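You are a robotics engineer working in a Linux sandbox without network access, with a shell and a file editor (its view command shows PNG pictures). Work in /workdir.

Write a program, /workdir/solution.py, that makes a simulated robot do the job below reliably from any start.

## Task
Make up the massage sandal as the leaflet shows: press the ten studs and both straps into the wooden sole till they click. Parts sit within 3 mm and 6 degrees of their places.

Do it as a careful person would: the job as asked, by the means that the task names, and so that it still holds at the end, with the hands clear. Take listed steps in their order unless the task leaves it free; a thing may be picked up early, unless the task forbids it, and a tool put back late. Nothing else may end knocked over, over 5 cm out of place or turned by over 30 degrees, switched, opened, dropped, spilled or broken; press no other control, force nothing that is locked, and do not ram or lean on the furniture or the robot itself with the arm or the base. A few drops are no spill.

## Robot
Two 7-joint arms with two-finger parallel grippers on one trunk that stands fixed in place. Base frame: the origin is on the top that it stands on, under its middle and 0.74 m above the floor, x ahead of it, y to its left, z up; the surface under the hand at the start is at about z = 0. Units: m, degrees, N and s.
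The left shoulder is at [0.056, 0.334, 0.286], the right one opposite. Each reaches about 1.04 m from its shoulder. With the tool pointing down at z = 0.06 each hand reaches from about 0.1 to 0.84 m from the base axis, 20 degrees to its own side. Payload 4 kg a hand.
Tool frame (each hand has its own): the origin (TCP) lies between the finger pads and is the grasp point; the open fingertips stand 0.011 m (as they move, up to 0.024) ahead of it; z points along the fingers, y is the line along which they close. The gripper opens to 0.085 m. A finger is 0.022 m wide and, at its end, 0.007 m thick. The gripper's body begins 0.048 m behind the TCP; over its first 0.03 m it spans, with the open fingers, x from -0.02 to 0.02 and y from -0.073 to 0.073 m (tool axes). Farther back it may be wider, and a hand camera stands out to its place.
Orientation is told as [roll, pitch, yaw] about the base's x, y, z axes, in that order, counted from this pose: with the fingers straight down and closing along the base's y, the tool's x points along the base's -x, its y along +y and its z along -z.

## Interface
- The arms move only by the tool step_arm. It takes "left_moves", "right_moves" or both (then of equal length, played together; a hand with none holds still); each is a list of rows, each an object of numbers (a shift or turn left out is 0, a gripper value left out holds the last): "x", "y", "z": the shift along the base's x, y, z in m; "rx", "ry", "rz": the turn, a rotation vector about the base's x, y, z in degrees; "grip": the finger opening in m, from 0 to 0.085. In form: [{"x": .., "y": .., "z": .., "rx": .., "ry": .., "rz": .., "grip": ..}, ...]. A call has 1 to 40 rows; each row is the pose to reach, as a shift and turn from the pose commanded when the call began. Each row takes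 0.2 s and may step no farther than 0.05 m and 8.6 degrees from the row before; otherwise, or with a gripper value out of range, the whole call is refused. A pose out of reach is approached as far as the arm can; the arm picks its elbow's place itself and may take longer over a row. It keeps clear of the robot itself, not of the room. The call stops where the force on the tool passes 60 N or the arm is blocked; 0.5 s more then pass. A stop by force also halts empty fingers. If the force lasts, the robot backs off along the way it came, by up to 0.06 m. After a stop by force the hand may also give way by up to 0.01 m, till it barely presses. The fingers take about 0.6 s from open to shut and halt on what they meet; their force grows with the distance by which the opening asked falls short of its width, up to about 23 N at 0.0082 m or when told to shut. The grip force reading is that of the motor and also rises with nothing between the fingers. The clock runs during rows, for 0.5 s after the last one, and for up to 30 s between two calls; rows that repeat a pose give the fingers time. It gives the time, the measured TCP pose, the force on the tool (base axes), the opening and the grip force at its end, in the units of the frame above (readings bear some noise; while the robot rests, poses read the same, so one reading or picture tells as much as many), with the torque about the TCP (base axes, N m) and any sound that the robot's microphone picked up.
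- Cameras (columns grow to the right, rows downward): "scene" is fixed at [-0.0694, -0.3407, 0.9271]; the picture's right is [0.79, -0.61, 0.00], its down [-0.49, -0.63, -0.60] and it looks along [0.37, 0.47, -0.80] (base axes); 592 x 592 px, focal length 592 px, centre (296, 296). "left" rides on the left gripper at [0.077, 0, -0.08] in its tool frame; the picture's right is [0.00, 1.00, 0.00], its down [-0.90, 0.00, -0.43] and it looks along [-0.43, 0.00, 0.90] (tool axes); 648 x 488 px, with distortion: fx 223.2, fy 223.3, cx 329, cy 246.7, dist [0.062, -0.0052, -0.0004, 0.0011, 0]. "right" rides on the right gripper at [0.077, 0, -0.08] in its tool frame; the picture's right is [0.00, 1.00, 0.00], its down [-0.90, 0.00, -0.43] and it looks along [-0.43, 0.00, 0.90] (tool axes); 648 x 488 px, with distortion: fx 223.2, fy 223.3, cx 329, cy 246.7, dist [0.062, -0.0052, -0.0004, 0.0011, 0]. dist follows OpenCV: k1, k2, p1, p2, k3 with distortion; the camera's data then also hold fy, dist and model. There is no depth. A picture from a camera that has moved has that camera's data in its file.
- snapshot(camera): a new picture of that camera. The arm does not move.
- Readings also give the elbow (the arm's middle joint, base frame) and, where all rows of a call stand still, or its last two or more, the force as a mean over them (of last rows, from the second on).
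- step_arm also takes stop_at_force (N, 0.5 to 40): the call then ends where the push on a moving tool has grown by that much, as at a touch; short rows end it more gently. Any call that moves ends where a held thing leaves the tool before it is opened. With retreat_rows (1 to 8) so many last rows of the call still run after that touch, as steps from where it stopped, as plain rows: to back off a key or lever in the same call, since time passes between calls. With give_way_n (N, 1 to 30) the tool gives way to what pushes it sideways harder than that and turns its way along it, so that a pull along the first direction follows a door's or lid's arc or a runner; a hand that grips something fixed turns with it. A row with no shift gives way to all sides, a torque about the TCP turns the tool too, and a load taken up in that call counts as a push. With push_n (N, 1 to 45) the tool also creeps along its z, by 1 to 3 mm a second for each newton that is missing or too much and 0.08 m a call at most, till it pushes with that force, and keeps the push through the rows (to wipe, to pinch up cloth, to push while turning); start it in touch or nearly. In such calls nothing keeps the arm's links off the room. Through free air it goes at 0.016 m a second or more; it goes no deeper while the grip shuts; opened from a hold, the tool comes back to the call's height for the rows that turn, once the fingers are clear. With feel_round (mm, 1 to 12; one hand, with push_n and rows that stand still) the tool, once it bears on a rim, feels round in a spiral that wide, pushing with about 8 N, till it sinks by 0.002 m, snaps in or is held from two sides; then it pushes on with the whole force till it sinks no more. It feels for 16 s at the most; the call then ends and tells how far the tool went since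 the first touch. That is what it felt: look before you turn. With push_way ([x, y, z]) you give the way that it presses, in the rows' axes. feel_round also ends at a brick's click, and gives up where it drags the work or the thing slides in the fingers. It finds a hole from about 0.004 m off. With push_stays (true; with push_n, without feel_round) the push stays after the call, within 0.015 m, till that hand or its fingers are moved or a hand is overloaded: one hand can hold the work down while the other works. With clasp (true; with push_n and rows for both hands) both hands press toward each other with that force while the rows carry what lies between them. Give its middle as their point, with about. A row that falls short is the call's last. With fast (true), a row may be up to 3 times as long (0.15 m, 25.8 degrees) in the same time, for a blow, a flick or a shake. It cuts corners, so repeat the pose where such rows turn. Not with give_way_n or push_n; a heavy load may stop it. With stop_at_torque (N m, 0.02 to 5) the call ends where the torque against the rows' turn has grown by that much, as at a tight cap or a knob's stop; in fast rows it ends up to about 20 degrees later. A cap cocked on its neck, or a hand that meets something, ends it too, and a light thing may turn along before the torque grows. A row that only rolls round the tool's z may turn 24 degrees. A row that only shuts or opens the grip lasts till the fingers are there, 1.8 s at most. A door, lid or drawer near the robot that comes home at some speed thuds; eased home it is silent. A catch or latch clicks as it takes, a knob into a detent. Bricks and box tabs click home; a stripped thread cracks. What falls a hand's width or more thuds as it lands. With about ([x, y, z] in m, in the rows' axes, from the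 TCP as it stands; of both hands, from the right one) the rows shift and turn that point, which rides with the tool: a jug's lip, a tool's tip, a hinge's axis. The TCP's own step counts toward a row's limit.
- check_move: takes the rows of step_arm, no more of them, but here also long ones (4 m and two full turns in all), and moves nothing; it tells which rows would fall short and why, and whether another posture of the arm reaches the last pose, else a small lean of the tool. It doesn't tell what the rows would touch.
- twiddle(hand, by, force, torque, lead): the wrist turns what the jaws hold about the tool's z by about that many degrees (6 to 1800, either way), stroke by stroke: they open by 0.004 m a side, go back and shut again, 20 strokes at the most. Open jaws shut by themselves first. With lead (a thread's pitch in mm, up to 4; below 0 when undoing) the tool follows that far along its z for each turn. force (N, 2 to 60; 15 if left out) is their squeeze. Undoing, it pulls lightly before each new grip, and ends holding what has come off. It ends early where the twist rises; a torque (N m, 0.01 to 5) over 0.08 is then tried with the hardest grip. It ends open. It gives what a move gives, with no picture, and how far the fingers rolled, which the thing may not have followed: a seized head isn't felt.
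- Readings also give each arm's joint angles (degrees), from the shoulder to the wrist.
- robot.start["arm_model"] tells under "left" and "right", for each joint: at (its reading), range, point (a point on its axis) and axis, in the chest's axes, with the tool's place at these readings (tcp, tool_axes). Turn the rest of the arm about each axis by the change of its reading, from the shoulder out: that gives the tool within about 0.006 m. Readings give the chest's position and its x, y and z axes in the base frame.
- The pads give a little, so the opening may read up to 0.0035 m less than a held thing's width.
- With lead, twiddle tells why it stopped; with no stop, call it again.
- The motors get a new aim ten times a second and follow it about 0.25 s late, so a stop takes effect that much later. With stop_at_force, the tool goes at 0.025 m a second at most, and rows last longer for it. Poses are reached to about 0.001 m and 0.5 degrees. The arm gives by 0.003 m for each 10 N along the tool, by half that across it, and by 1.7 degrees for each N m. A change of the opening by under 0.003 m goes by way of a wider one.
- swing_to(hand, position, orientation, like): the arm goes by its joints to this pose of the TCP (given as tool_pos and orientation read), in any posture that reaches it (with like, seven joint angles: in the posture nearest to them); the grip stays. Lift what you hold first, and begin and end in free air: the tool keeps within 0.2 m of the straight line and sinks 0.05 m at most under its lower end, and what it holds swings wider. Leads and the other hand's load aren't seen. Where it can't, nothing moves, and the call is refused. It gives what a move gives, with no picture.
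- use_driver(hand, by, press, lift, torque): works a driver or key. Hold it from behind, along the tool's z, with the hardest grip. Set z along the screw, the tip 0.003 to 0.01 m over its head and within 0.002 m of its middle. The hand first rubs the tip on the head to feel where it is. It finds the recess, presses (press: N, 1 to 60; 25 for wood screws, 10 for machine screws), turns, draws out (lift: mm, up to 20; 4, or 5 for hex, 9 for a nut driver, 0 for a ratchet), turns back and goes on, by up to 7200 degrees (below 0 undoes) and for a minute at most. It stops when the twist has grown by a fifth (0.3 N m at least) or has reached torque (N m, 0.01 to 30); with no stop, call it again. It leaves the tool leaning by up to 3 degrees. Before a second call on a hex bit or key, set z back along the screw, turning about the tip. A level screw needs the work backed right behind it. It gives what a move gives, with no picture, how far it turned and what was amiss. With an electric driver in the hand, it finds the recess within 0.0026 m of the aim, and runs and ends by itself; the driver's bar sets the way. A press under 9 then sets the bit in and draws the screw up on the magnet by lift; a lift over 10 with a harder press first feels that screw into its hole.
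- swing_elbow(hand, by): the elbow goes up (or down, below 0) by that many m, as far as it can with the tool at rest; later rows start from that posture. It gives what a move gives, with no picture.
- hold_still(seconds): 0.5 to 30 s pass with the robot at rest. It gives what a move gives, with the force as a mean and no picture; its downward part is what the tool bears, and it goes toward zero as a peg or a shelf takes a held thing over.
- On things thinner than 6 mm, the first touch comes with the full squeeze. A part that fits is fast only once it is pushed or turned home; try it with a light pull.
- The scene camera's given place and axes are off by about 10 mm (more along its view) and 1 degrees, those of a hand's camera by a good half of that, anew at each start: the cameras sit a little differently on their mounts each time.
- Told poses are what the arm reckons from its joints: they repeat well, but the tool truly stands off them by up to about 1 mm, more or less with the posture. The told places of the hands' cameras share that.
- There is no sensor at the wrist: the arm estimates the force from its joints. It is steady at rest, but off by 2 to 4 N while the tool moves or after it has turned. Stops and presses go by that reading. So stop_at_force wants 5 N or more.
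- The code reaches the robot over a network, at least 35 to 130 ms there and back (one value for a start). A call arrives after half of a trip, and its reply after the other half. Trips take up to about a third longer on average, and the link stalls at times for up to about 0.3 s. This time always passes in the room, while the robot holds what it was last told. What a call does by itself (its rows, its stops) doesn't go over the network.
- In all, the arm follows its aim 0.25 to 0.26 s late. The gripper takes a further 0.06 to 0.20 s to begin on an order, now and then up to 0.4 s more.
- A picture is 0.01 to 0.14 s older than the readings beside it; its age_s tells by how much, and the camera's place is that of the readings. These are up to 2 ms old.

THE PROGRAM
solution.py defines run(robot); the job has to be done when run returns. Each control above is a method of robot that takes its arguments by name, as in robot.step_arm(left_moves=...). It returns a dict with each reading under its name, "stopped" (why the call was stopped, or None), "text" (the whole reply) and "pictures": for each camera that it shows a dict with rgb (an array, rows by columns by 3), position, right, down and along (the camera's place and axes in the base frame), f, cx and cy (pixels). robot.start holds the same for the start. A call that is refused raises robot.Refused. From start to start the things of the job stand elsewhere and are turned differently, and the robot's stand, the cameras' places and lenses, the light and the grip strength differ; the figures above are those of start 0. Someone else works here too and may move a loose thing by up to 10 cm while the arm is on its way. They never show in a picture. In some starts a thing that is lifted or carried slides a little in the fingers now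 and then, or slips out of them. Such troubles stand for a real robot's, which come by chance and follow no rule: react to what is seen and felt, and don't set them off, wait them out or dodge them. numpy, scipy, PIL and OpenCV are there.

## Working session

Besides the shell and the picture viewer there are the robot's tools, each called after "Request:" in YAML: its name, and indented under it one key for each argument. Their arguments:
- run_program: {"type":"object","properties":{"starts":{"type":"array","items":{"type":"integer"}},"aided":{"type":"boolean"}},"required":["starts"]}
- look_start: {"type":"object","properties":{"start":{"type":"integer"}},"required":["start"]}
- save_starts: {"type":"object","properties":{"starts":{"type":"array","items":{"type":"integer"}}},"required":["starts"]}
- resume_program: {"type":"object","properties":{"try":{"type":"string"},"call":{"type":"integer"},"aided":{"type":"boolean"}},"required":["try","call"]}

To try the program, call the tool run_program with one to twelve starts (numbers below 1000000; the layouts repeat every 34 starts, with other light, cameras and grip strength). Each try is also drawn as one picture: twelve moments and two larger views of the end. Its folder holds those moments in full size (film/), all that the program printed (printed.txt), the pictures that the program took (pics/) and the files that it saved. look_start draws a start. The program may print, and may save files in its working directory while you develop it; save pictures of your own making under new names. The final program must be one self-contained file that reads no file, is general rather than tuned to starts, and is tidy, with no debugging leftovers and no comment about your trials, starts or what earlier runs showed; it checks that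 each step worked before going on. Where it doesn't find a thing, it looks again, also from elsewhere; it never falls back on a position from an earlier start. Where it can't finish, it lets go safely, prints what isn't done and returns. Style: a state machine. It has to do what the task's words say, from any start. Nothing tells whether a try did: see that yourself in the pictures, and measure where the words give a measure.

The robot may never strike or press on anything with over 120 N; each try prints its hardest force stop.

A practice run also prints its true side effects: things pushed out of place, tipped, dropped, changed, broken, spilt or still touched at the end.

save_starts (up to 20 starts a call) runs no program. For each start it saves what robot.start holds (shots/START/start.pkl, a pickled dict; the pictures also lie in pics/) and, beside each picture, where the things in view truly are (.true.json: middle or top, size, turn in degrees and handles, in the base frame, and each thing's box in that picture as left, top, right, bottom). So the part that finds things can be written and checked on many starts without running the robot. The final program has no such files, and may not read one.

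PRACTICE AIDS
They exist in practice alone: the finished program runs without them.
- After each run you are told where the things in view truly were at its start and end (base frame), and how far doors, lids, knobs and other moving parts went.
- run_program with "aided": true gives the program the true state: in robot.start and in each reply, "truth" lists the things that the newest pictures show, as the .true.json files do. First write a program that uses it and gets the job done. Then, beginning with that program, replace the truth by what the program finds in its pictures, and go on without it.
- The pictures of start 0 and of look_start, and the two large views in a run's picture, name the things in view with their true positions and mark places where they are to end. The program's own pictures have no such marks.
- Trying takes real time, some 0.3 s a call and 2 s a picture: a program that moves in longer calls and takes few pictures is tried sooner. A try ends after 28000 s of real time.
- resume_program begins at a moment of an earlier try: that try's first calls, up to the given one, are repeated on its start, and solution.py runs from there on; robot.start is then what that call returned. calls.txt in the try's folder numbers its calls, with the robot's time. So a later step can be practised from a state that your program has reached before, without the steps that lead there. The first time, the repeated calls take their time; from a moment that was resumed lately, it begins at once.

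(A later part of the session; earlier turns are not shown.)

```bash
cd /workdir && wc -l src/* && cat src/a_head.py src/b_geom.py src/c_shapes.py
```

```text
   32 src/a_head.py
  145 src/b_geom.py
  138 src/c_shapes.py
  250 src/d_arm.py
  194 src/e_view.py
  298 src/f_find.py
  230 src/g_plan.py
  393 src/h_job.py
 1680 total
"""Makes up the massage sandal: ten studs and two straps are pressed into the wooden sole."""
import re
import time
from collections import Counter, namedtuple
from enum import Enum, auto
from functools import cached_property, lru_cache
from heapq import heappop, heappush
from itertools import chain, islice, product

import cv2
import numpy as np
from scipy import ndimage
from scipy.optimize import least_squares
from scipy.sparse.csgraph import dijkstra
from scipy.spatial import cKDTree
from scipy.spatial.transform import Rotation

MM = 0.001
UP = np.array([0.0, 0.0, 1.0])
FINGERS_DOWN = np.diag([-1.0, 1.0, -1.0])

SOLE_TOP = 28 * MM
LEAFLET_STEPS = [
    ("red", [(-106.3, -1.7)]), ("red", [(37.5, -21.5)]), ("red", [(37.3, 20.2)]),
    ("blue", [(-72.5, 15.6)]), ("blue", [(-72.2, -18.3)]), ("blue", [(68.3, 1.5)]), ("blue", [(101.3, -13.3)]),
    ("yellow", [(-40.4, -5.2)]), ("yellow", [(-0.5, -5.0)]), ("yellow", [(106.1, 20.7)]),
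    ("black", [(68.6, -41.4), (68.1, 44.2)]), ("brown", [(-0.3, -40.8), (-0.7, 31.1)]),
]
HOLES = np.array([hole for _, holes in LEAFLET_STEPS for hole in holes]) * MM
HOLE_KINDS = np.array([kind for kind, holes in LEAFLET_STEPS for _ in holes])
HOLE_STEPS = np.array([step for step, (_, holes) in enumerate(LEAFLET_STEPS) for _ in holes])
PART_COUNTS = Counter(kind for kind, _ in LEAFLET_STEPS)


# ------------------------------------------------------------------------------------ geometry

def turn_x(degrees):
    c, s = np.cos(np.radians(degrees)), np.sin(np.radians(degrees))
    return np.array([[1.0, 0, 0], [0, c, -s], [0, s, c]])


def turn_y(degrees):
    c, s = np.cos(np.radians(degrees)), np.sin(np.radians(degrees))
    return np.array([[c, 0, s], [0, 1.0, 0], [-s, 0, c]])


def turn_z(degrees):
    c, s = np.cos(np.radians(degrees)), np.sin(np.radians(degrees))
    return np.array([[c, -s, 0], [s, c, 0], [0, 0, 1.0]])


def wrap(degrees):
    return (degrees + 180) % 360 - 180


def heading(vector):
    return np.degrees(np.arctan2(vector[1], vector[0]))


def length(vectors):
    return np.sqrt(np.sum(np.square(vectors), axis=-1))


def angle_between(a, b):
    return np.degrees(np.arccos(np.clip(a @ b / length(a) / length(b), -1, 1)))


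def facing(direction):
    """A turn that takes the z axis to the direction."""
    return turn_z(heading(direction)) @ turn_y(angle_between(direction, UP))


def at_height(points, z):
    points = np.reshape(points, (-1, 2))
    return np.c_[points, np.full(len(points), z)]


def grid(*axes):
    return np.stack(np.meshgrid(*axes, indexing="ij"), -1).reshape(-1, len(axes)).astype(float)


def ramp(values, zero, one):
    return np.clip((values - zero) / (one - zero), 0, 1)


class Pose:
    """A frame: its origin p and its axes, the columns of R."""

    def __init__(self, p=(0, 0, 0), R=np.eye(3)):
        self.p, self.R = np.array(p, float), np.array(R, float)

    def __matmul__(self, other):
        return Pose(self.p + self.R @ other.p, self.R @ other.R)

    def inverse(self):
        return Pose(-self.R.T @ self.p, self.R.T)

    def apply(self, points):
        return np.asarray(points) @ self.R.T + self.p

    def local(self, points):
        return (np.asarray(points) - self.p) @ self.R

    def shifted(self, shift):
        return Pose(self.p + shift, self.R)

    def turned(self, degrees, about):
        """The pose after a turn, given as a rotation vector, about a point."""
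        turn = Rotation.from_rotvec(degrees, degrees=True).as_matrix()
        return Pose(about + turn @ (self.p - about), turn @ self.R)

    def turn_to(self, other):
        """The rotation vector, in degrees about the base axes, that leads to the other pose."""
        return Rotation.from_matrix(other.R @ self.R.T).as_rotvec(degrees=True)

    def line_to(self, other, step=45 * MM, turn=8.0):
        """Evenly spaced poses on the straight way to the other pose."""
        shift, rotation = other.p - self.p, self.turn_to(other)
        count = int(max(1, np.ceil(length(shift) / step), np.ceil(length(rotation) / turn)))
        return [self.turned(rotation * t, self.p).shifted(shift * t) for t in np.arange(1, count + 1) / count]


def flat_pose(x, y, yaw, z=0.0):
    return Pose((x, y, z), turn_z(yaw))


def pointing_down(position, yaw):
    return Pose(position, turn_z(yaw) @ FINGERS_DOWN)


class Solid:
    """A box whose edges along z may be rounded, as far as to make it a cylinder."""

    def __init__(self, pose, size, radius=0.0):
        self.pose, self.half, self.radius = pose, np.array(size, float) / 2, radius
        self.corners = pose.apply(grid([-1, 1], [-1, 1], [-1, 1]) * self.half)

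    def placed(self, pose):
        return Solid(pose @ self.pose, 2 * self.half, self.radius)

    def grown(self, margin):
        return Solid(self.pose, 2 * (self.half + margin), self.radius)

    def distance(self, points):
        x, y, z = (np.abs(self.pose.local(points)) - self.half + [self.radius, self.radius, 0]).T
        side = np.hypot(np.maximum(x, 0), np.maximum(y, 0)) + np.minimum(np.maximum(x, y), 0) - self.radius
        return np.hypot(np.maximum(side, 0), np.maximum(z, 0)) + np.minimum(np.maximum(side, z), 0)

    def blocks(self, eye, points):
        """Whether the lines of sight from the eye to the points pass through the box."""
        start = self.pose.local(eye)
        rays = self.pose.local(points) - start + 1e-12
        a, b = (-self.half - start) / rays, (self.half - start) / rays
        enter, leave = np.minimum(a, b).max(1), np.maximum(a, b).min(1)
        return (enter < leave) & (enter < 1) & (leave > 0)

    def surface(self, step):
        unit = grid(*(np.linspace(-1, 1, int(np.ceil(2 * half / step)) + 1) for half in self.half))
        points = unit[np.abs(unit).max(1) == 1] * self.half
        core = np.clip(points[:, :2], self.radius - self.half[:2], self.half[:2] - self.radius)
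        outward = points[:, :2] - core
        points[:, :2] = core + outward * np.minimum(1, self.radius / (length(outward) + 1e-12))[:, None]
        return self.pose.apply(points)


def block(xs, ys, zs, radius=0):
    """A solid from its limits along the three axes, in millimetres."""
    limits = np.array([xs, ys, zs]) * MM
    return Solid(Pose(limits.mean(1)), np.ptp(limits, axis=1), radius * MM)


def column(radius, zs):
    return block((-radius, radius), (-radius, radius), zs, radius)


def placed(solids, pose):
    return [solid.placed(pose) for solid in solids]


# ------------------------------------------------------------------------------------ shapes

PEG_LENGTH = 10 * MM
BOARD_TOP = 18 * MM
BOARD = block((-95, 95), (-90, 90), (0, 18), 8)
SOLE_SOLIDS = [block((-138, 20), (-42, 37), (0, 28), 39), block((-63, 111), (-50, 39), (0, 28), 44),
               block((-2, 127), (-45, 52), (0, 28), 48), block((50, 138), (-33, 49), (0, 28), 41)]
LEAFLET_FOOT = block((-210, 210), (-97, 97), (0, 4))
LEAFLET_FACE = Solid(Pose((0, -20 * MM, 133 * MM), turn_x(60)), np.array([420, 303, 4]) * MM)
LEAFLET_SOLIDS = [LEAFLET_FACE.grown(5 * MM), LEAFLET_FOOT, block((-210, 210), (-15, 97), (0, 130))]
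SHOULDER_SOLIDS = [column(48, (0, 200)), column(80, (200, 340)), block((-65, 0), (-38, 38), (0, 100))]
MAST_SOLIDS = [column(53, (0, 80)), block((-90, 82), (-30, 40), (75, 105)), block((-200, 30), (-30, 35), (100, 900))]
UNSEEN_THINGS = [block((200, 800), (-500, 700), (0, 270)), block((660, 960), (-1200, 1400), (0, 1200))]
UNSEEN_PARTS = block((0, 800), (-500, 800), (0, 80))


def tip_reach(gap):
    """How far the fingertips stand ahead of the tool's origin at this opening."""
    return np.interp(gap / MM, [0, 26, 45, 65, 85], [24, 23.5, 22, 18, 11]) * MM


@lru_cache(maxsize=None)
def hand_shape(gap_mm):
    """The solids of the fingers, and points on the whole hand with the room that each is to be given."""
    inner, tip = gap_mm / 2, tip_reach(gap_mm * MM) / MM
    pads, links = [], []
    for side in (-1, 1):
        pads.append(block((-11, 11), (side * inner, side * (inner + 7.5)), (tip - 38, tip)))
        pads.append(block((-9, 9), (side * (inner + 7.5), side * (inner + 13.5)), (tip - 38, tip - 6)))
        links.append(block((-14, 14), (side * inner, side * (inner + 31)), (tip - 55, tip - 38)))
    knuckle, widest = min(inner + 42, 74), 66 + inner / 5
    links += [block((-20, 20), (-knuckle, knuckle), (-50, tip - 55)), block((-20, 20), (-widest, widest), (-100, -50))]
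    rest = [column(40, (-150, -100)), block((-55, -28), (-20, 20), (-120, -83)),
            block((38, 102), (-17, 17), (-122, -80)), block((35, 83), (-48, 48), (-172, -137))]
    fine = np.vstack([solid.surface(7.6 * MM) for solid in pads])
    coarse = np.vstack([solid.surface(14 * MM) for solid in links] + [solid.surface(18 * MM) for solid in rest])
    return pads + links, np.vstack([fine, coarse]), np.r_[np.zeros(len(fine)), np.full(len(coarse), 3 * MM)]


# A part's frame has its origin between the ends of its pegs and its z along them, toward the head or arch.
# "hulls" are the convex pieces of what is seen of it, "rests" the turns in which it can stay on a flat top.
Shape = namedtuple("Shape", "is_stud width height span hulls solids rests")


def ring_points(profile, x=0.0):
    return np.array([turn_z(a) @ [radius, 0, z] + [x, 0, 0] for radius, z in profile for a in range(0, 360, 30)]) * MM


def stud_shape(radius, shoulder, height, tilts):
    dome = [(radius * np.cos(a), shoulder + (height - shoulder) * np.sin(a)) for a in np.radians([0, 30, 55, 80])]
    hulls = [ring_points([(radius, 10)] + dome), ring_points([(2.8, 0), (3.75, 1.5), (3.75, 10)])]
    solids = [column(radius, (10, height)), column(3.75, (0, 10))]
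    return Shape(True, 2 * radius * MM, height * MM, 0.0, hulls, solids, [turn_y(tilt) for tilt in tilts])


def strap_shape(width, height, span):
    arch = [np.array([span / 2 * np.cos(a), 0, 16 + (height - 18) * np.sin(a)]) * MM for a in np.linspace(0, np.pi, 9)]
    solids = [Solid(Pose((a + b) / 2, turn_y(-heading((b - a)[::2]))), (length(b - a) + MM / 2, width * MM, 4 * MM))
              for a, b in zip(arch, arch[1:])]
    feet = (-span / 2, span / 2)
    solids += [block((x - 4.2, x + 4.2), (-width / 2, width / 2), (10, 15.5)) for x in feet]
    hulls = [solid.corners for solid in solids] + [ring_points([(2.5, 0), (2.75, 10)], x) for x in feet]
    solids += [block((x - 2.75, x + 2.75), (-2.75, 2.75), (0, 10), 2.75) for x in feet]
    return Shape(False, width * MM, height * MM, span * MM, hulls, solids, [np.eye(3), turn_x(90), turn_x(180)])


SHAPES = {
    "red": stud_shape(10, 19.5, 24, (0, 55, 90, 180)),
    "blue": stud_shape(8, 20, 25, (0, 90, 180)),
    "yellow": stud_shape(7, 19, 27.5, (0, 90, 180)),
    "black": strap_shape(26, 55, 85.6),
    "brown": strap_shape(36, 70.5, 72),
}


class Part:
    """A stud or a strap at a pose."""

    def __init__(self, kind, pose):
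        self.kind, self.pose, self.shape = kind, pose, SHAPES[kind]
        self.middle = pose.apply([0, 0, self.shape.height / 2])
        self.tilt = angle_between(pose.R[:, 2], UP)

    @classmethod
    def resting(cls, kind, spot, turn, floor=0.0):
        """The part so turned, with its middle over the spot and its lowest point at the floor's height."""
        free = cls(kind, Pose(R=turn))
        return cls(kind, Pose(np.r_[spot[:2] - free.middle[:2], floor - free.floor], turn))

    @property
    def outline(self):
        return self.pose.apply(np.vstack(self.shape.hulls))

    @property
    def floor(self):
        return self.outline[:, 2].min()

    @property
    def solids(self):
        return placed(self.shape.solids, self.pose)


def seat_of(step, sole):
    """The pose of a step's part once it is pressed home."""
    holes = np.array(LEAFLET_STEPS[step][1]) * MM
    return sole @ flat_pose(*holes.mean(0), heading(holes[-1] - holes[0]), SOLE_TOP - PEG_LENGTH)


class Obstacles:
    """Solids on the bench, which answer how near a cloud of balls comes to each of them."""
    HORIZON = 45 * MM

    def __init__(self, solids):
        self.solids = solids
        self.lows = np.array([solid.corners.min(0) for solid in solids]) - self.HORIZON
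        self.highs = np.array([solid.corners.max(0) for solid in solids]) + self.HORIZON

    def gaps(self, points, radii):
        """The least distance to what lies wholly below the balls, and to what rises beside them."""
        lows, highs = points - radii[:, None], points + radii[:, None]
        lowest = lows[:, 2].min()
        gaps = np.array([lowest, np.inf])
        for i in np.flatnonzero(np.all((lows.min(0) < self.highs) & (highs.max(0) > self.lows), axis=1)):
            near, beside = lows[:, 2] < self.highs[i, 2], int(self.highs[i, 2] - self.HORIZON > lowest)
            gaps[beside] = min(gaps[beside], (self.solids[i].distance(points[near]) - radii[near]).min())
        return gaps

    def distance(self, points):
        return np.min([solid.distance(points) for solid in self.solids], axis=0)

    def hide(self, eye, points):
        hidden = np.zeros(len(points), bool)
        low, high = np.minimum(eye, points.min(0)), np.maximum(eye, points.max(0))
        for i in np.flatnonzero(np.all((low < self.highs) & (high > self.lows), axis=1)):
            hidden |= self.solids[i].blocks(eye, points)
        return hidden
```

```bash
cd /workdir && cat src/d_arm.py
```

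```text
# ------------------------------------------------------------------------------------ arms

WIDE_OPEN = 85 * MM
HIGH = 0.32
AMPLE_ROOM = np.array([20, 42]) * MM  # to what lies below the hand, and to what rises beside it
LEAST_ROOM = 10 * MM
GIVE_PER_NEWTON = np.array([0.15, 0.15, 0.3]) * MM
JOINT_LOWS = np.array([-125, -60, 0, 25, -140, 12, -162])
JOINT_HIGHS = np.array([125, 110, 0, 142, 140, 112, 162])


class Setback(Exception):
    """A step did not work out; the robot has to take stock before it goes on."""


class NoWay(Setback):
    """A move was given up before the arm had stirred."""


class Arm:
    """One arm, moved through postures with the elbow straight above the line from shoulder to wrist."""

    def __init__(self, robot, name):
        self.robot, self.name, self.reading = robot, name, robot.start
        model = robot.start["arm_model"][name]
        points = np.array(model["point"] + [model["tcp"]]) + robot.start["chest position"]
        self.shoulder = np.r_[points[0, :2], points[1, 2]]
        self.upper, self.fore, self.hand = length(np.diff(points[1::2], axis=0))
        self.side = -np.sign(model["axis"][0][2])
        self.parking = pointing_down(np.r_[self.shoulder[:2], HIGH] + turn_z(self.side * 72) @ [0.42, 0, 0],
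                                     self.side * 170)
        self.aim = self.pose
        self.camera_mount = Pose()
        self.load = np.zeros((0, 3))
        self.clicked = False
        self.failures = []

    def read(self, what):
        return np.array(self.reading[f"{self.name}_{what}"], float)

    @property
    def pose(self):
        turn = Rotation.from_euler("xyz", self.read("orientation"), degrees=True).as_matrix()
        return Pose(self.read("tool_pos"), turn @ FINGERS_DOWN)

    @property
    def gap(self):
        return float(self.read("finger_gap"))

    def chain(self, joints):
        """The elbow, the wrist and the tool's pose at these joint angles."""
        upper = turn_z(-self.side * joints[0]) @ turn_y(joints[1])
        fore = upper @ turn_y(joints[3])
        tool = fore @ turn_z(self.side * joints[4]) @ turn_y(joints[5]) @ turn_z(self.side * joints[6] + 180)
        elbow = self.shoulder + self.upper * upper[:, 2]
        wrist = elbow + self.fore * fore[:, 2]
        return elbow, wrist, Pose(wrist + self.hand * tool[:, 2], tool)

    def joints_for(self, pose):
        wrist = pose.p - self.hand * pose.R[:, 2] - self.shoulder
        bend = np.arccos(np.clip((wrist @ wrist - self.upper ** 2 - self.fore ** 2) / (2 * self.upper * self.fore), -1, 1))
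        lean = angle_between(wrist, UP) - heading([self.upper + self.fore * np.cos(bend), self.fore * np.sin(bend)])
        rest = (turn_z(heading(wrist)) @ turn_y(lean + np.degrees(bend))).T @ pose.R
        twist, nod = heading(rest[:, 2]), angle_between(rest[:, 2], UP)
        roll = wrap(heading((turn_z(twist) @ turn_y(nod)).T @ rest[:, 0]) - 180)
        return np.array([-self.side * heading(wrist), lean, 0, np.degrees(bend), self.side * twist, nod, self.side * roll])

    def strain(self, pose):
        """Zero for an easy pose; more toward the joints' limits and where a move has failed; infinite beyond the limits."""
        joints = self.joints_for(pose)
        spare = np.minimum(joints - JOINT_LOWS, JOINT_HIGHS - joints)
        if spare.min() < 0:
            return np.inf
        failures = sum(length(failed.p - pose.p) < 30 * MM and length(failed.turn_to(pose)) < 35 for failed in self.failures)
        return 4 * failures + ramp(spare[3:], np.array([4, 60, 10, 30]), 0) @ [0.5, 0.5, 1, 1]

    def balls(self, pose, gap):
        """The hand, its load and the arm's links as balls: their middles and radii."""
        _, points, radii = hand_shape(round(gap / MM))
        elbow, wrist, _ = self.chain(self.joints_for(pose))
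        links = np.vstack([np.linspace(pose.apply([0, 0, -0.16]), wrist, 6), np.linspace(wrist, elbow, 8)])
        return (np.vstack([pose.apply(points), pose.apply(self.load), links]),
                np.r_[radii, np.zeros(len(self.load)), np.linspace(42, 62, 6) * MM, np.full(8, 62 * MM)])

    @cached_property
    def parked_solids(self):
        elbow, wrist, tool = self.chain(self.joints_for(self.parking))
        return [Solid(Pose((start + end) / 2, facing(end - start)), (width, width, length(end - start) + 0.08), width / 2)
                for start, end, width in ((self.shoulder, elbow, 0.16), (elbow, wrist, 0.16), (wrist, tool.p, 0.22))]

    def note(self, reply):
        """Keeps the readings. A part snaps as it goes home and pops as it comes loose."""
        self.reading = reply
        for sound in re.findall("snap|click|pop", " ".join(re.findall("heard.*", reply["text"]))):
            self.clicked = sound != "pop"

    def is_at(self, pose, shift, turn):
        return length(self.pose.p - pose.p) < shift and length(pose.turn_to(self.pose)) < turn

    def follow(self, poses, grip=None, **options):
        """Plays the poses as one call. Rows count from the commanded pose, so that is kept track of."""
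        rows = [dict(zip(("x", "y", "z", "rx", "ry", "rz"), map(float, np.r_[pose.p - self.aim.p, self.aim.turn_to(pose)])))
                for pose in poses]
        if grip is not None:
            rows[0]["grip"] = float(grip)
        force_before = self.read("force")
        self.note(self.robot.step_arm(**{f"{self.name}_moves": rows}, **options))
        self.aim = poses[-1] if self.is_at(poses[-1], 1.6 * MM, 0.9) else self.pose
        if self.reading["stopped"] or "push_n" in options:
            push = (self.read("force") - force_before) @ self.pose.R
            self.aim = self.pose @ Pose(-GIVE_PER_NEWTON * push)

    def move(self, pose, step=25 * MM, **options):
        """Goes straight to the pose and tells whether it got there."""
        self.follow(self.aim.line_to(pose, step) + [pose], **options)
        return not self.reading["stopped"] and self.is_at(pose, 5 * MM, 3)

    def settle(self, pose):
        """Takes out what is left of the way to a pose in free air."""
        for _ in range(2):
            if not self.is_at(pose, 0.85 * MM, 0.55):
                self.aim = self.pose
                self.move(pose)

    def touch_down(self, deepest):
        """Sinks in small steps till something holds the tool back. That is gentler than a stop by force."""
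        start, forces = self.aim, [self.read("force")[2]]
        for depth in np.arange(MM / 2, deepest, MM / 2):
            goal = start.shifted(-UP * depth)
            self.follow([goal])
            self.aim = goal
            forces.append(self.read("force")[2])
            if self.pose.p[2] - goal.p[2] > 0.8 * MM and forces[-1] - np.median(forces[:-1]) > 3:
                return

    def set_grip(self, gap):
        self.follow([self.aim], grip=gap)

    def sweep(self, start, end, step=45 * MM, turn=8.0):
        """The tool's poses while all joints go evenly from one set of angles to another."""
        count = int(np.abs(end - start).max() / turn) + 1
        while True:
            poses = [self.chain(joints)[2] for joints in np.linspace(start, end, count + 1)]
            excess = max(max(length(a.p - b.p) / step, length(a.turn_to(b)) / turn) for a, b in zip(poses, poses[1:]))
            if excess <= 1:
                return poses[1:]
            count = int(count * excess) + 1

    def way_out(self, pose, room):
        """Poses that lead from a cramped place toward the open."""
        for _ in range(5):
            if np.all(room(pose) > AMPLE_ROOM):
                return
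            tries = [pose.shifted(turn_z(yaw) @ [0.025, 0, 0.01]) for yaw in range(0, 360, 60)]
            tries += [pose.shifted(UP * 0.02).turned(UP * turn, pose.p) for turn in (-15, 0, 15)]
            pose = max(tries, key=lambda trial: (room(trial) - AMPLE_ROOM).min() - self.strain(trial) * MM)
            yield pose

    def detours(self, ends, room):
        """Poses by way of which the arm may get from one end to the other."""
        for end, other_end in zip(ends, ends[::-1]):
            exits = [end, *self.way_out(end, room)]
            yield from exits[1:]
            yield from (exits[-1].shifted(UP * rise) for rise in (0.05, 0.13, 0.3))
            yield end.shifted(other_end.p - end.p + UP * 0.03)
            outward = turn_z(heading(end.p - self.shoulder))
            for (reach, z), like in product(((0.29, 0.17), (0.4, 0.38)), ends):
                yield pointing_down(self.shoulder * [1, 1, 0] + outward @ [reach, 0, z], heading(like.R[:, 1]) - 90)

    def route(self, goal, obstacles, gap):
        """Joint angles at the corners of a short way to the goal, with ample room wherever its ends allow. Or None."""
        def room(pose):
            return obstacles.gaps(*self.balls(pose, gap))

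        def squeeze(start, end):
            worst = 0
            for pose in self.sweep(start, end, 25 * MM):
                gaps = room(pose)
                if gaps.min() < min(LEAST_ROOM, end_rooms.min()):
                    return np.inf
                away = np.array([length(pose.p - other.p) for other in ends])
                worst = max(worst, *np.minimum(AMPLE_ROOM, (end_rooms + 0.3 * away).min()) - gaps)
            return worst

        ends = [self.aim, goal]
        end_rooms = np.array([room(end).min() - MM for end in ends])
        poses = ends + [pose for pose in self.detours(ends, room)
                        if np.isfinite(self.strain(pose)) and room(pose).min() > min(LEAST_ROOM, end_rooms.min())]
        nodes, tried = np.array([self.joints_for(pose) for pose in poses]), set()
        costs = length((nodes[:, None] - nodes) * [1.5, 1.5, 0, 1.5, 1, 1, 1]) + 10
        while True:
            distances, next_node = dijkstra(costs, indices=1, return_predecessors=True)
            if not np.isfinite(distances[0]):
                return None
            way = [0]
            while way[-1] != 1:
                way.append(next_node[way[-1]])
            untried = [leg for leg in zip(way, way[1:]) if leg not in tried]
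            if not untried:
                return nodes[way]
            a, b = untried[-(len(tried) % 4 // 2)]
            costs[a, b] = costs[b, a] = costs[a, b] + 12 * squeeze(nodes[a], nodes[b]) / MM
            tried |= {(a, b), (b, a)}

    def play(self, poses, grip=None):
        """Follows a long way in several calls, and tells whether it got through."""
        for first in range(0, len(poses), 34):
            piece = poses[first:first + 34]
            self.follow(self.aim.line_to(piece[0], 49 * MM, 8.5) + piece[1:], grip)
            if self.reading["stopped"] or not self.is_at(piece[-1], 8 * MM, 4):
                return False
        return True

    def travel(self, goal, obstacles, grip=None):
        """Goes to the goal round the obstacles. If something is in the way after all, it goes back as it came."""
        corners = self.route(goal, obstacles, max(self.gap, grip or 0))
        if corners is None:
            raise NoWay(f"the {self.name} arm found no free way")
        self.raise_elbow()
        poses = [self.aim]
        for start, end in zip(corners, corners[1:]):
            poses += self.sweep(start, end, (25 if len(self.load) else 45) * MM) + [self.chain(end)[2]]
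        if not self.play(poses, grip):
            reason = self.reading["stopped"] or "it fell short"
            if "held thing" not in reason:
                self.failures.append(goal)
                reached = np.argmin([length(self.joints_for(pose) - self.joints_for(self.pose)) for pose in poses])
                self.play(poses[:reached][::-1] + poses[:1])
            raise Setback(f"the {self.name} arm did not get through: {reason}")

    def raise_elbow(self):
        """The elbow drifts sideways as the arm works; this puts it back."""
        if length(self.read("elbow") - self.chain(self.joints_for(self.pose))[0]) > 0.08:
            self.note(self.robot.swing_elbow(hand=self.name, by=0.3))
            self.aim = self.pose

    def swing_to(self, pose):
        """Goes to the pose by the joints, which also puts the elbow where travel expects it."""
        orientation = Rotation.from_matrix(pose.R @ FINGERS_DOWN).as_euler("xyz", degrees=True)
        self.note(self.robot.swing_to(hand=self.name, position=pose.p.tolist(), orientation=orientation.tolist(),
                                      like=self.joints_for(pose).tolist()))
        self.aim = self.pose

    def look(self):
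        time.sleep(0.2)
        reply = self.robot.snapshot(camera=self.name)
        self.note({**self.reading, **reply})
        return View(reply["pictures"][self.name], self)
```

```bash
cd /workdir && cat src/h_job.py
```

```text
# ------------------------------------------------------------------------------------ the job

MOST_SETBACKS, MOST_INSPECTIONS = 20, 45
TOUCH = 10
PEG_CLEARANCE = 5 * MM
GOOD_LIKENESS = 0.55


class State(Enum):
    GET_READY = auto()
    SURVEY = auto()
    CALIBRATE = auto()
    TAKE_STOCK = auto()
    CHOOSE = auto()
    INSPECT = auto()
    MAKE_PLAN = auto()
    APPROACH = auto()
    PICK = auto()
    CARRY = auto()
    INSERT = auto()
    SET_DOWN = auto()
    PRESS = auto()
    CONFIRM = auto()
    FINAL_CHECK = auto()
    RECOVER = auto()
    FINISH = auto()
    DONE = auto()


class Job:
    """The state machine. Each state is a method that returns the next state; a setback leads to RECOVER."""

    def __init__(self, robot):
        self.robot = robot
        self.arms = [Arm(robot, "left"), Arm(robot, "right")]
        self.arm, self.scene = self.arms[0], Scene(self.arms)
        self.uncalibrated = list(self.arms)
        self.views = []
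        self.step = self.part = self.plan = None
        self.holding = self.in_the_way = self.unsure = False
        self.unclicked = set()
        self.failures = []
        self.setbacks = self.surveys = self.inspections = 0

    def run(self, state=State.GET_READY):
        while state is not State.DONE:
            try:
                state = getattr(self, state.name.lower())()
            except (Setback, self.robot.Refused) as trouble:
                print(f"{state.name}: {trouble}")
                self.setbacks += 1
                state = State.RECOVER if self.setbacks < MOST_SETBACKS + 3 else State.DONE
        undone = [LEAFLET_STEPS[step][0] for step in self.steps_left()]
        print(f"Not done: these parts are not pressed in: {', '.join(undone)}." if undone else "The sandal is made up.")

    # ---- helpers

    def steps_left(self):
        return [step for step in range(len(LEAFLET_STEPS)) if step not in self.scene.fitted - self.unclicked]

    def planner(self):
        return Planner(self.scene, self.part, self.failures)

    def go(self, pose, grip=None):
        parts = self.scene.parts(but=self.part if self.holding else None)
        self.arm.travel(pose, self.scene.obstacles(parts, self.arm), grip)

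    def park(self):
        if not self.arm.is_at(self.arm.parking, 10 * MM, 3):
            self.go(self.arm.parking)

    def use(self, arm):
        """Makes this the working arm; the other one waits out of its way."""
        if arm is not self.arm:
            self.park()
            self.arm = arm

    def nearest_arm(self, point):
        return min(self.arms, key=lambda arm: length(point - arm.shoulder) - 0.15 * (arm is self.arm))

    def fail_at(self, pose, reason):
        self.failures.append((self.arm, pose))
        raise Setback(reason)

    def update_part(self, part):
        self.scene.loose[self.scene.loose.index(self.part)] = part
        self.part = part

    def has_hold(self):
        return max(self.plan.grasp.width - 4 * MM, 1.5 * MM) < self.arm.gap < self.plan.grasp.width + 3 * MM

    def check_hold(self):
        if not self.has_hold():
            self.fail_at(self.plan.pick, f"the {self.part.kind} part is not in the fingers as it should be")

    def let_go(self, gap):
        self.arm.set_grip(min(gap, WIDE_OPEN))
        self.holding, self.arm.load = False, np.zeros((0, 3))

    def come_down_to(self, pose):
        if not self.arm.move(pose, stop_at_force=TOUCH):
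            self.fail_at(pose, "something is in the way above the sole")
        self.arm.settle(pose)
        self.arm.clicked = False

    def leave_to(self, pose):
        if not self.arm.move(pose, 15 * MM):
            raise Setback(f"the hand did not come away freely: {self.arm.reading['stopped']}")

    def close_views(self, count):
        """Looks at the part from several sides."""
        views, obstacles = [], self.scene.obstacles(self.scene.parts(but=self.part), self.arm)
        for _ in range(count):
            pose = viewpoint(self.arm, self.part, obstacles, views)
            if pose is None:
                raise Setback(f"there is no place to see the {self.part.kind} part from")
            self.go(pose)
            views.append(self.arm.look())
        return views

    def patches(self, views):
        return self.scene.patches(views, self.part.kind, self.part.middle, self.scene.parts(but=self.part))

    def overviews(self):
        """Poses from which the working arm sees the whole sole."""
        middle, obstacles = self.scene.sole.p, self.scene.obstacles(self.scene.parts(), self.arm)
        for (yaw, pitch, z) in SOLE_STOPS:
            turn = turn_z(heading(middle - self.arm.shoulder) + self.arm.side * yaw) @ turn_y(pitch) @ FINGERS_DOWN
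            for rise in (0, 0.04, 0.08, 0.14):
                pose = Pose(middle + UP * (z + rise), turn)
                if np.isfinite(self.arm.strain(pose)) and obstacles.gaps(*self.arm.balls(pose, self.arm.gap)).min() > 0.02:
                    yield pose
                    break

    def locate_sole(self):
        """Finds the sole from where the hand is, or else from higher up. Steps whose holes are empty count as undone."""
        for pose in chain([None], self.overviews()):
            if pose:
                self.go(pose)
            sighting = sight_sole(self.arm.look(), self.scene.sole)
            if sighting:
                self.scene.sole = sighting.sole
                undone = self.scene.fitted & set(HOLE_STEPS[sighting.holes[~sighting.filled]])
                if undone:
                    self.scene.fitted -= undone
                    raise Setback("a hole that should be filled is empty")
                return sighting.view
        raise Setback("the sole is not where it was")

    def come_over_seat(self):
        """Brings the hand over the step's seat, following the sole if that has been moved."""
        place = self.plan.place
        for _ in range(3):
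            place = place or self.planner().best_seating(self.arm, self.plan.grasp, self.step)[1]
            if place is None:
                break
            self.go(above(place))
            on_sole = self.scene.sole.inverse() @ place
            view = self.locate_sole()
            self.plan = self.plan._replace(place=self.scene.sole @ on_sole)
            if length(self.plan.place.p - place.p) < 6 * MM and length(place.turn_to(self.plan.place)) < 4:
                if not self.arm.is_at(above(place), 5 * MM, 3):
                    self.go(above(place))
                return view
            place = None
        raise Setback("the hand cannot get over the part's place")

    def push_down(self, force, **options):
        """Presses straight down, then takes the push off. Tells where the tool has come to."""
        self.arm.follow([self.arm.aim] * 3, push_n=force, push_way=[0, 0, -1], **options)
        reached = self.arm.pose
        self.arm.follow([reached])
        return reached.p

    # ---- states

    def get_ready(self):
        for arm in self.arms:
            arm.move(Pose((*arm.aim.p[:2], HIGH + 0.03), arm.aim.R))
        for arm in self.arms:
            arm.swing_to(arm.parking)
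            if not arm.is_at(arm.parking, 10 * MM, 3):
                raise Setback(f"the {arm.name} arm did not reach its parking place")
        return State.SURVEY

    def survey(self):
        """Pictures of the whole bench; each later round is taken from somewhat other places."""
        aside = np.sin(2.0 * self.surveys)
        self.surveys += 1
        self.views, self.unsure = [], False
        for arm in sorted(self.arms, key=lambda arm: arm is not self.arm):
            self.use(arm)
            for x, y, yaw in SURVEY_STOPS[arm.name]:
                pose = pointing_down((x + 0.025 * aside, y - 0.025 * aside, HIGH), yaw + 20 * aside)
                if np.isfinite(arm.strain(pose)):
                    self.go(pose, WIDE_OPEN if arm.aim.p[2] > 0.2 else None)
                    self.views.append(arm.look())
        return State.CALIBRATE if self.uncalibrated else State.TAKE_STOCK

    def calibrate(self):
        self.scene.map_large_things(self.views)
        self.scene.tall.append(UNSEEN_PARTS)
        for arm in sorted(self.uncalibrated, key=lambda arm: arm is not self.arm):
            self.use(arm)
            for _ in range(3):
                sightings = []
                for pose in self.overviews():
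                    self.go(pose)
                    sightings += filter(None, [sight_sole(arm.look())])
                self.scene.sole = sightings[-1].sole if sightings else self.scene.sole
                if len(sightings) >= 3 and calibrate_camera(arm, sightings):
                    self.uncalibrated.remove(arm)
                    self.views.append(sightings[0].view)
                    break
            else:
                raise Setback(f"the {arm.name} camera could not be calibrated on the sole")
        return State.TAKE_STOCK

    def take_stock(self):
        scene = self.scene
        scene.map_large_things(self.views)
        scene.loose = []
        for part in scene.find_parts(self.views):
            step = scene.step_of(part)
            if step is None:
                scene.loose.append(part)
            elif step not in scene.fitted:
                scene.fitted.add(step)
                self.unclicked.add(step)
        return State.CHOOSE

    def choose(self):
        if not self.steps_left():
            return State.FINAL_CHECK
        self.step, self.in_the_way = self.steps_left()[0], False
        if self.step in self.scene.fitted:
            return State.PRESS
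        kind = LEAFLET_STEPS[self.step][0]

        def bother(part):
            troubles = sum(length(pose.p - part.middle) < 50 * MM for _, pose in self.failures)
            return troubles + length(part.middle - self.arm.shoulder)

        self.part = min((part for part in self.scene.loose if part.kind == kind), key=bother, default=None)
        if self.part is None:
            raise Setback(f"no loose {kind} part is in sight")
        return State.INSPECT

    def inspect(self):
        self.inspections += 1
        if self.inspections > MOST_INSPECTIONS:
            return State.FINISH
        self.use(self.nearest_arm(self.part.middle))
        plain = self.part.shape.is_stud and self.part.tilt < 1
        patches = self.patches(self.close_views(2 if plain else 3))
        part = fit_part(self.part.kind, self.part.middle, patches) if len(patches) > 1 else None
        if part is None or likeness(part, patches) < GOOD_LIKENESS:
            self.fail_at(Pose(self.part.middle), f"the {self.part.kind} part is not where it was seen")
        self.update_part(part)
        return State.MAKE_PLAN

    def make_plan(self):
        """Plans the part's move. Where there is none, the nearest other part is moved out of the way first."""
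        self.plan = self.planner().plan(None if self.in_the_way else self.step, self.arm)
        if self.plan:
            return State.APPROACH
        others = {other: Obstacles(other.solids).distance(self.part.outline).min()
                  for other in self.scene.loose if other is not self.part}
        if self.in_the_way or min(others.values(), default=np.inf) > 0.08:
            self.fail_at(Pose(self.part.middle), f"no grasp reaches the {self.part.kind} part")
        self.part, self.in_the_way = min(others, key=others.get), True
        return State.INSPECT

    def approach(self):
        """Comes up to the part and aims anew by a last picture."""
        self.use(self.plan.arm)
        self.go(behind(self.plan.pick), self.plan.grasp.opening)
        view = self.arm.look()
        patches = self.patches([view])
        if patches and self.scene.in_plain_sight(view, self.part.outline, self.scene.parts(but=self.part)).mean() > 0.5:
            seen = refine_part(self.part, patches, SHIFTING)
            shift = seen.middle - self.part.middle
            if likeness(seen, patches) < GOOD_LIKENESS or length(shift) > 5 * MM:
                self.fail_at(self.plan.pick, f"the {self.part.kind} part is no longer where it was")
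            self.update_part(seen)
            self.plan = self.plan._replace(pick=self.plan.pick.shifted(shift))
        return State.PICK

    def pick(self):
        arm, grasp = self.arm, self.plan.grasp
        if not arm.move(self.plan.pick, stop_at_force=TOUCH):
            self.fail_at(self.plan.pick, f"the fingers met something on their way to the {self.part.kind} part")
        arm.settle(self.plan.pick)
        arm.set_grip(0)
        self.check_hold()
        self.holding, arm.load = True, grasp.tool.local(np.vstack(self.part.shape.hulls))
        self.leave_to(above(arm.aim))
        self.check_hold()
        return State.CARRY if self.plan.inserts else State.SET_DOWN

    def carry(self):
        self.come_over_seat()
        self.check_hold()
        return State.INSERT

    def insert(self):
        arm, place = self.arm, self.plan.place
        self.come_down_to(place.shifted(UP * (PEG_LENGTH + PEG_CLEARANCE)))
        short = self.push_down(15, feel_round=4) - place.p
        if short[2] < 0.6 * PEG_LENGTH and not arm.clicked:
            self.push_down(25)
        elif not arm.clicked:
            self.fail_at(place, f"the {self.part.kind} part did not go into its place")
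        self.let_go(arm.gap + RELEASE_SLACK)
        self.scene.loose.remove(self.part)
        self.scene.fitted.add(self.step)
        self.unclicked.add(self.step)
        self.leave_to(behind(arm.aim))
        if arm.clicked:
            self.unclicked.remove(self.step)
        return State.CONFIRM

    def set_down(self):
        arm, place = self.arm, self.plan.place
        self.go(above(place))
        self.check_hold()
        if arm.move(place.shifted(UP * 3 * MM), stop_at_force=TOUCH):
            arm.touch_down(9 * MM)
        arm.follow([arm.pose])
        self.let_go(arm.gap + RELEASE_SLACK)
        self.update_part(Part(self.part.kind, arm.pose @ self.plan.grasp.tool.inverse()))
        self.leave_to(behind(arm.aim))
        return State.SURVEY if self.unsure else State.CHOOSE

    def press(self):
        """Presses a part that stands in its holes, but wasn't heard to click, with the shut fingers."""
        self.part, thumb = None, thumb_on(LEAFLET_STEPS[self.step][0])
        self.use(self.nearest_arm(self.scene.sole.p))
        self.scene.fitted.remove(self.step)
        self.plan = Plan(0, self.arm, thumb, None, None, True)
        self.arm.set_grip(0)
        self.come_over_seat()
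        self.come_down_to(self.plan.place.shifted(UP * (PEG_LENGTH + PEG_CLEARANCE)))
        self.arm.move(self.plan.place, 2 * MM, stop_at_force=TOUCH)
        short = self.push_down(22) - self.plan.place.p
        self.leave_to(behind(self.arm.aim))
        if not self.arm.clicked and abs(short[2]) > 2 * MM:
            self.fail_at(self.plan.place, "a part could not be pressed home")
        self.scene.fitted.add(self.step)
        self.unclicked.remove(self.step)
        return State.CONFIRM

    def confirm(self):
        self.locate_sole()
        return State.CHOOSE

    def final_check(self):
        for pose in islice(self.overviews(), 2):
            self.go(pose, WIDE_OPEN)
            self.locate_sole()
        return State.FINISH

    def recover(self):
        """Gets the hand free and empty, so that the bench can be looked over anew."""
        arm, self.unsure = self.arm, True
        arm.follow([arm.pose])
        if self.holding and self.has_hold() and self.setbacks < MOST_SETBACKS + 2:
            self.failures.append((arm, self.plan.pick))
            if arm.pose.apply(arm.load)[:, 2].min() < SOLE_TOP + PEG_LENGTH:
                self.leave_to(above(arm.aim))
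            for rest in self.part.shape.rests:
                _, place = self.planner().best_stopover(arm, self.plan.grasp, rest)
                if place:
                    break
            self.plan = self.plan._replace(place=place or self.plan.pick)
            return State.SET_DOWN
        self.let_go(arm.gap + RELEASE_SLACK * (arm.read("grip_force") > 5))
        if arm.pose.p[2] < 0.1:
            self.leave_to(behind(arm.aim))
        elif arm.pose.p[2] > HIGH - 0.02:
            arm.swing_to(arm.parking)
        self.park()
        return State.SURVEY if self.setbacks < MOST_SETBACKS else State.FINISH

    def finish(self):
        self.park()
        return State.DONE


def run(robot):
    Job(robot).run()
```

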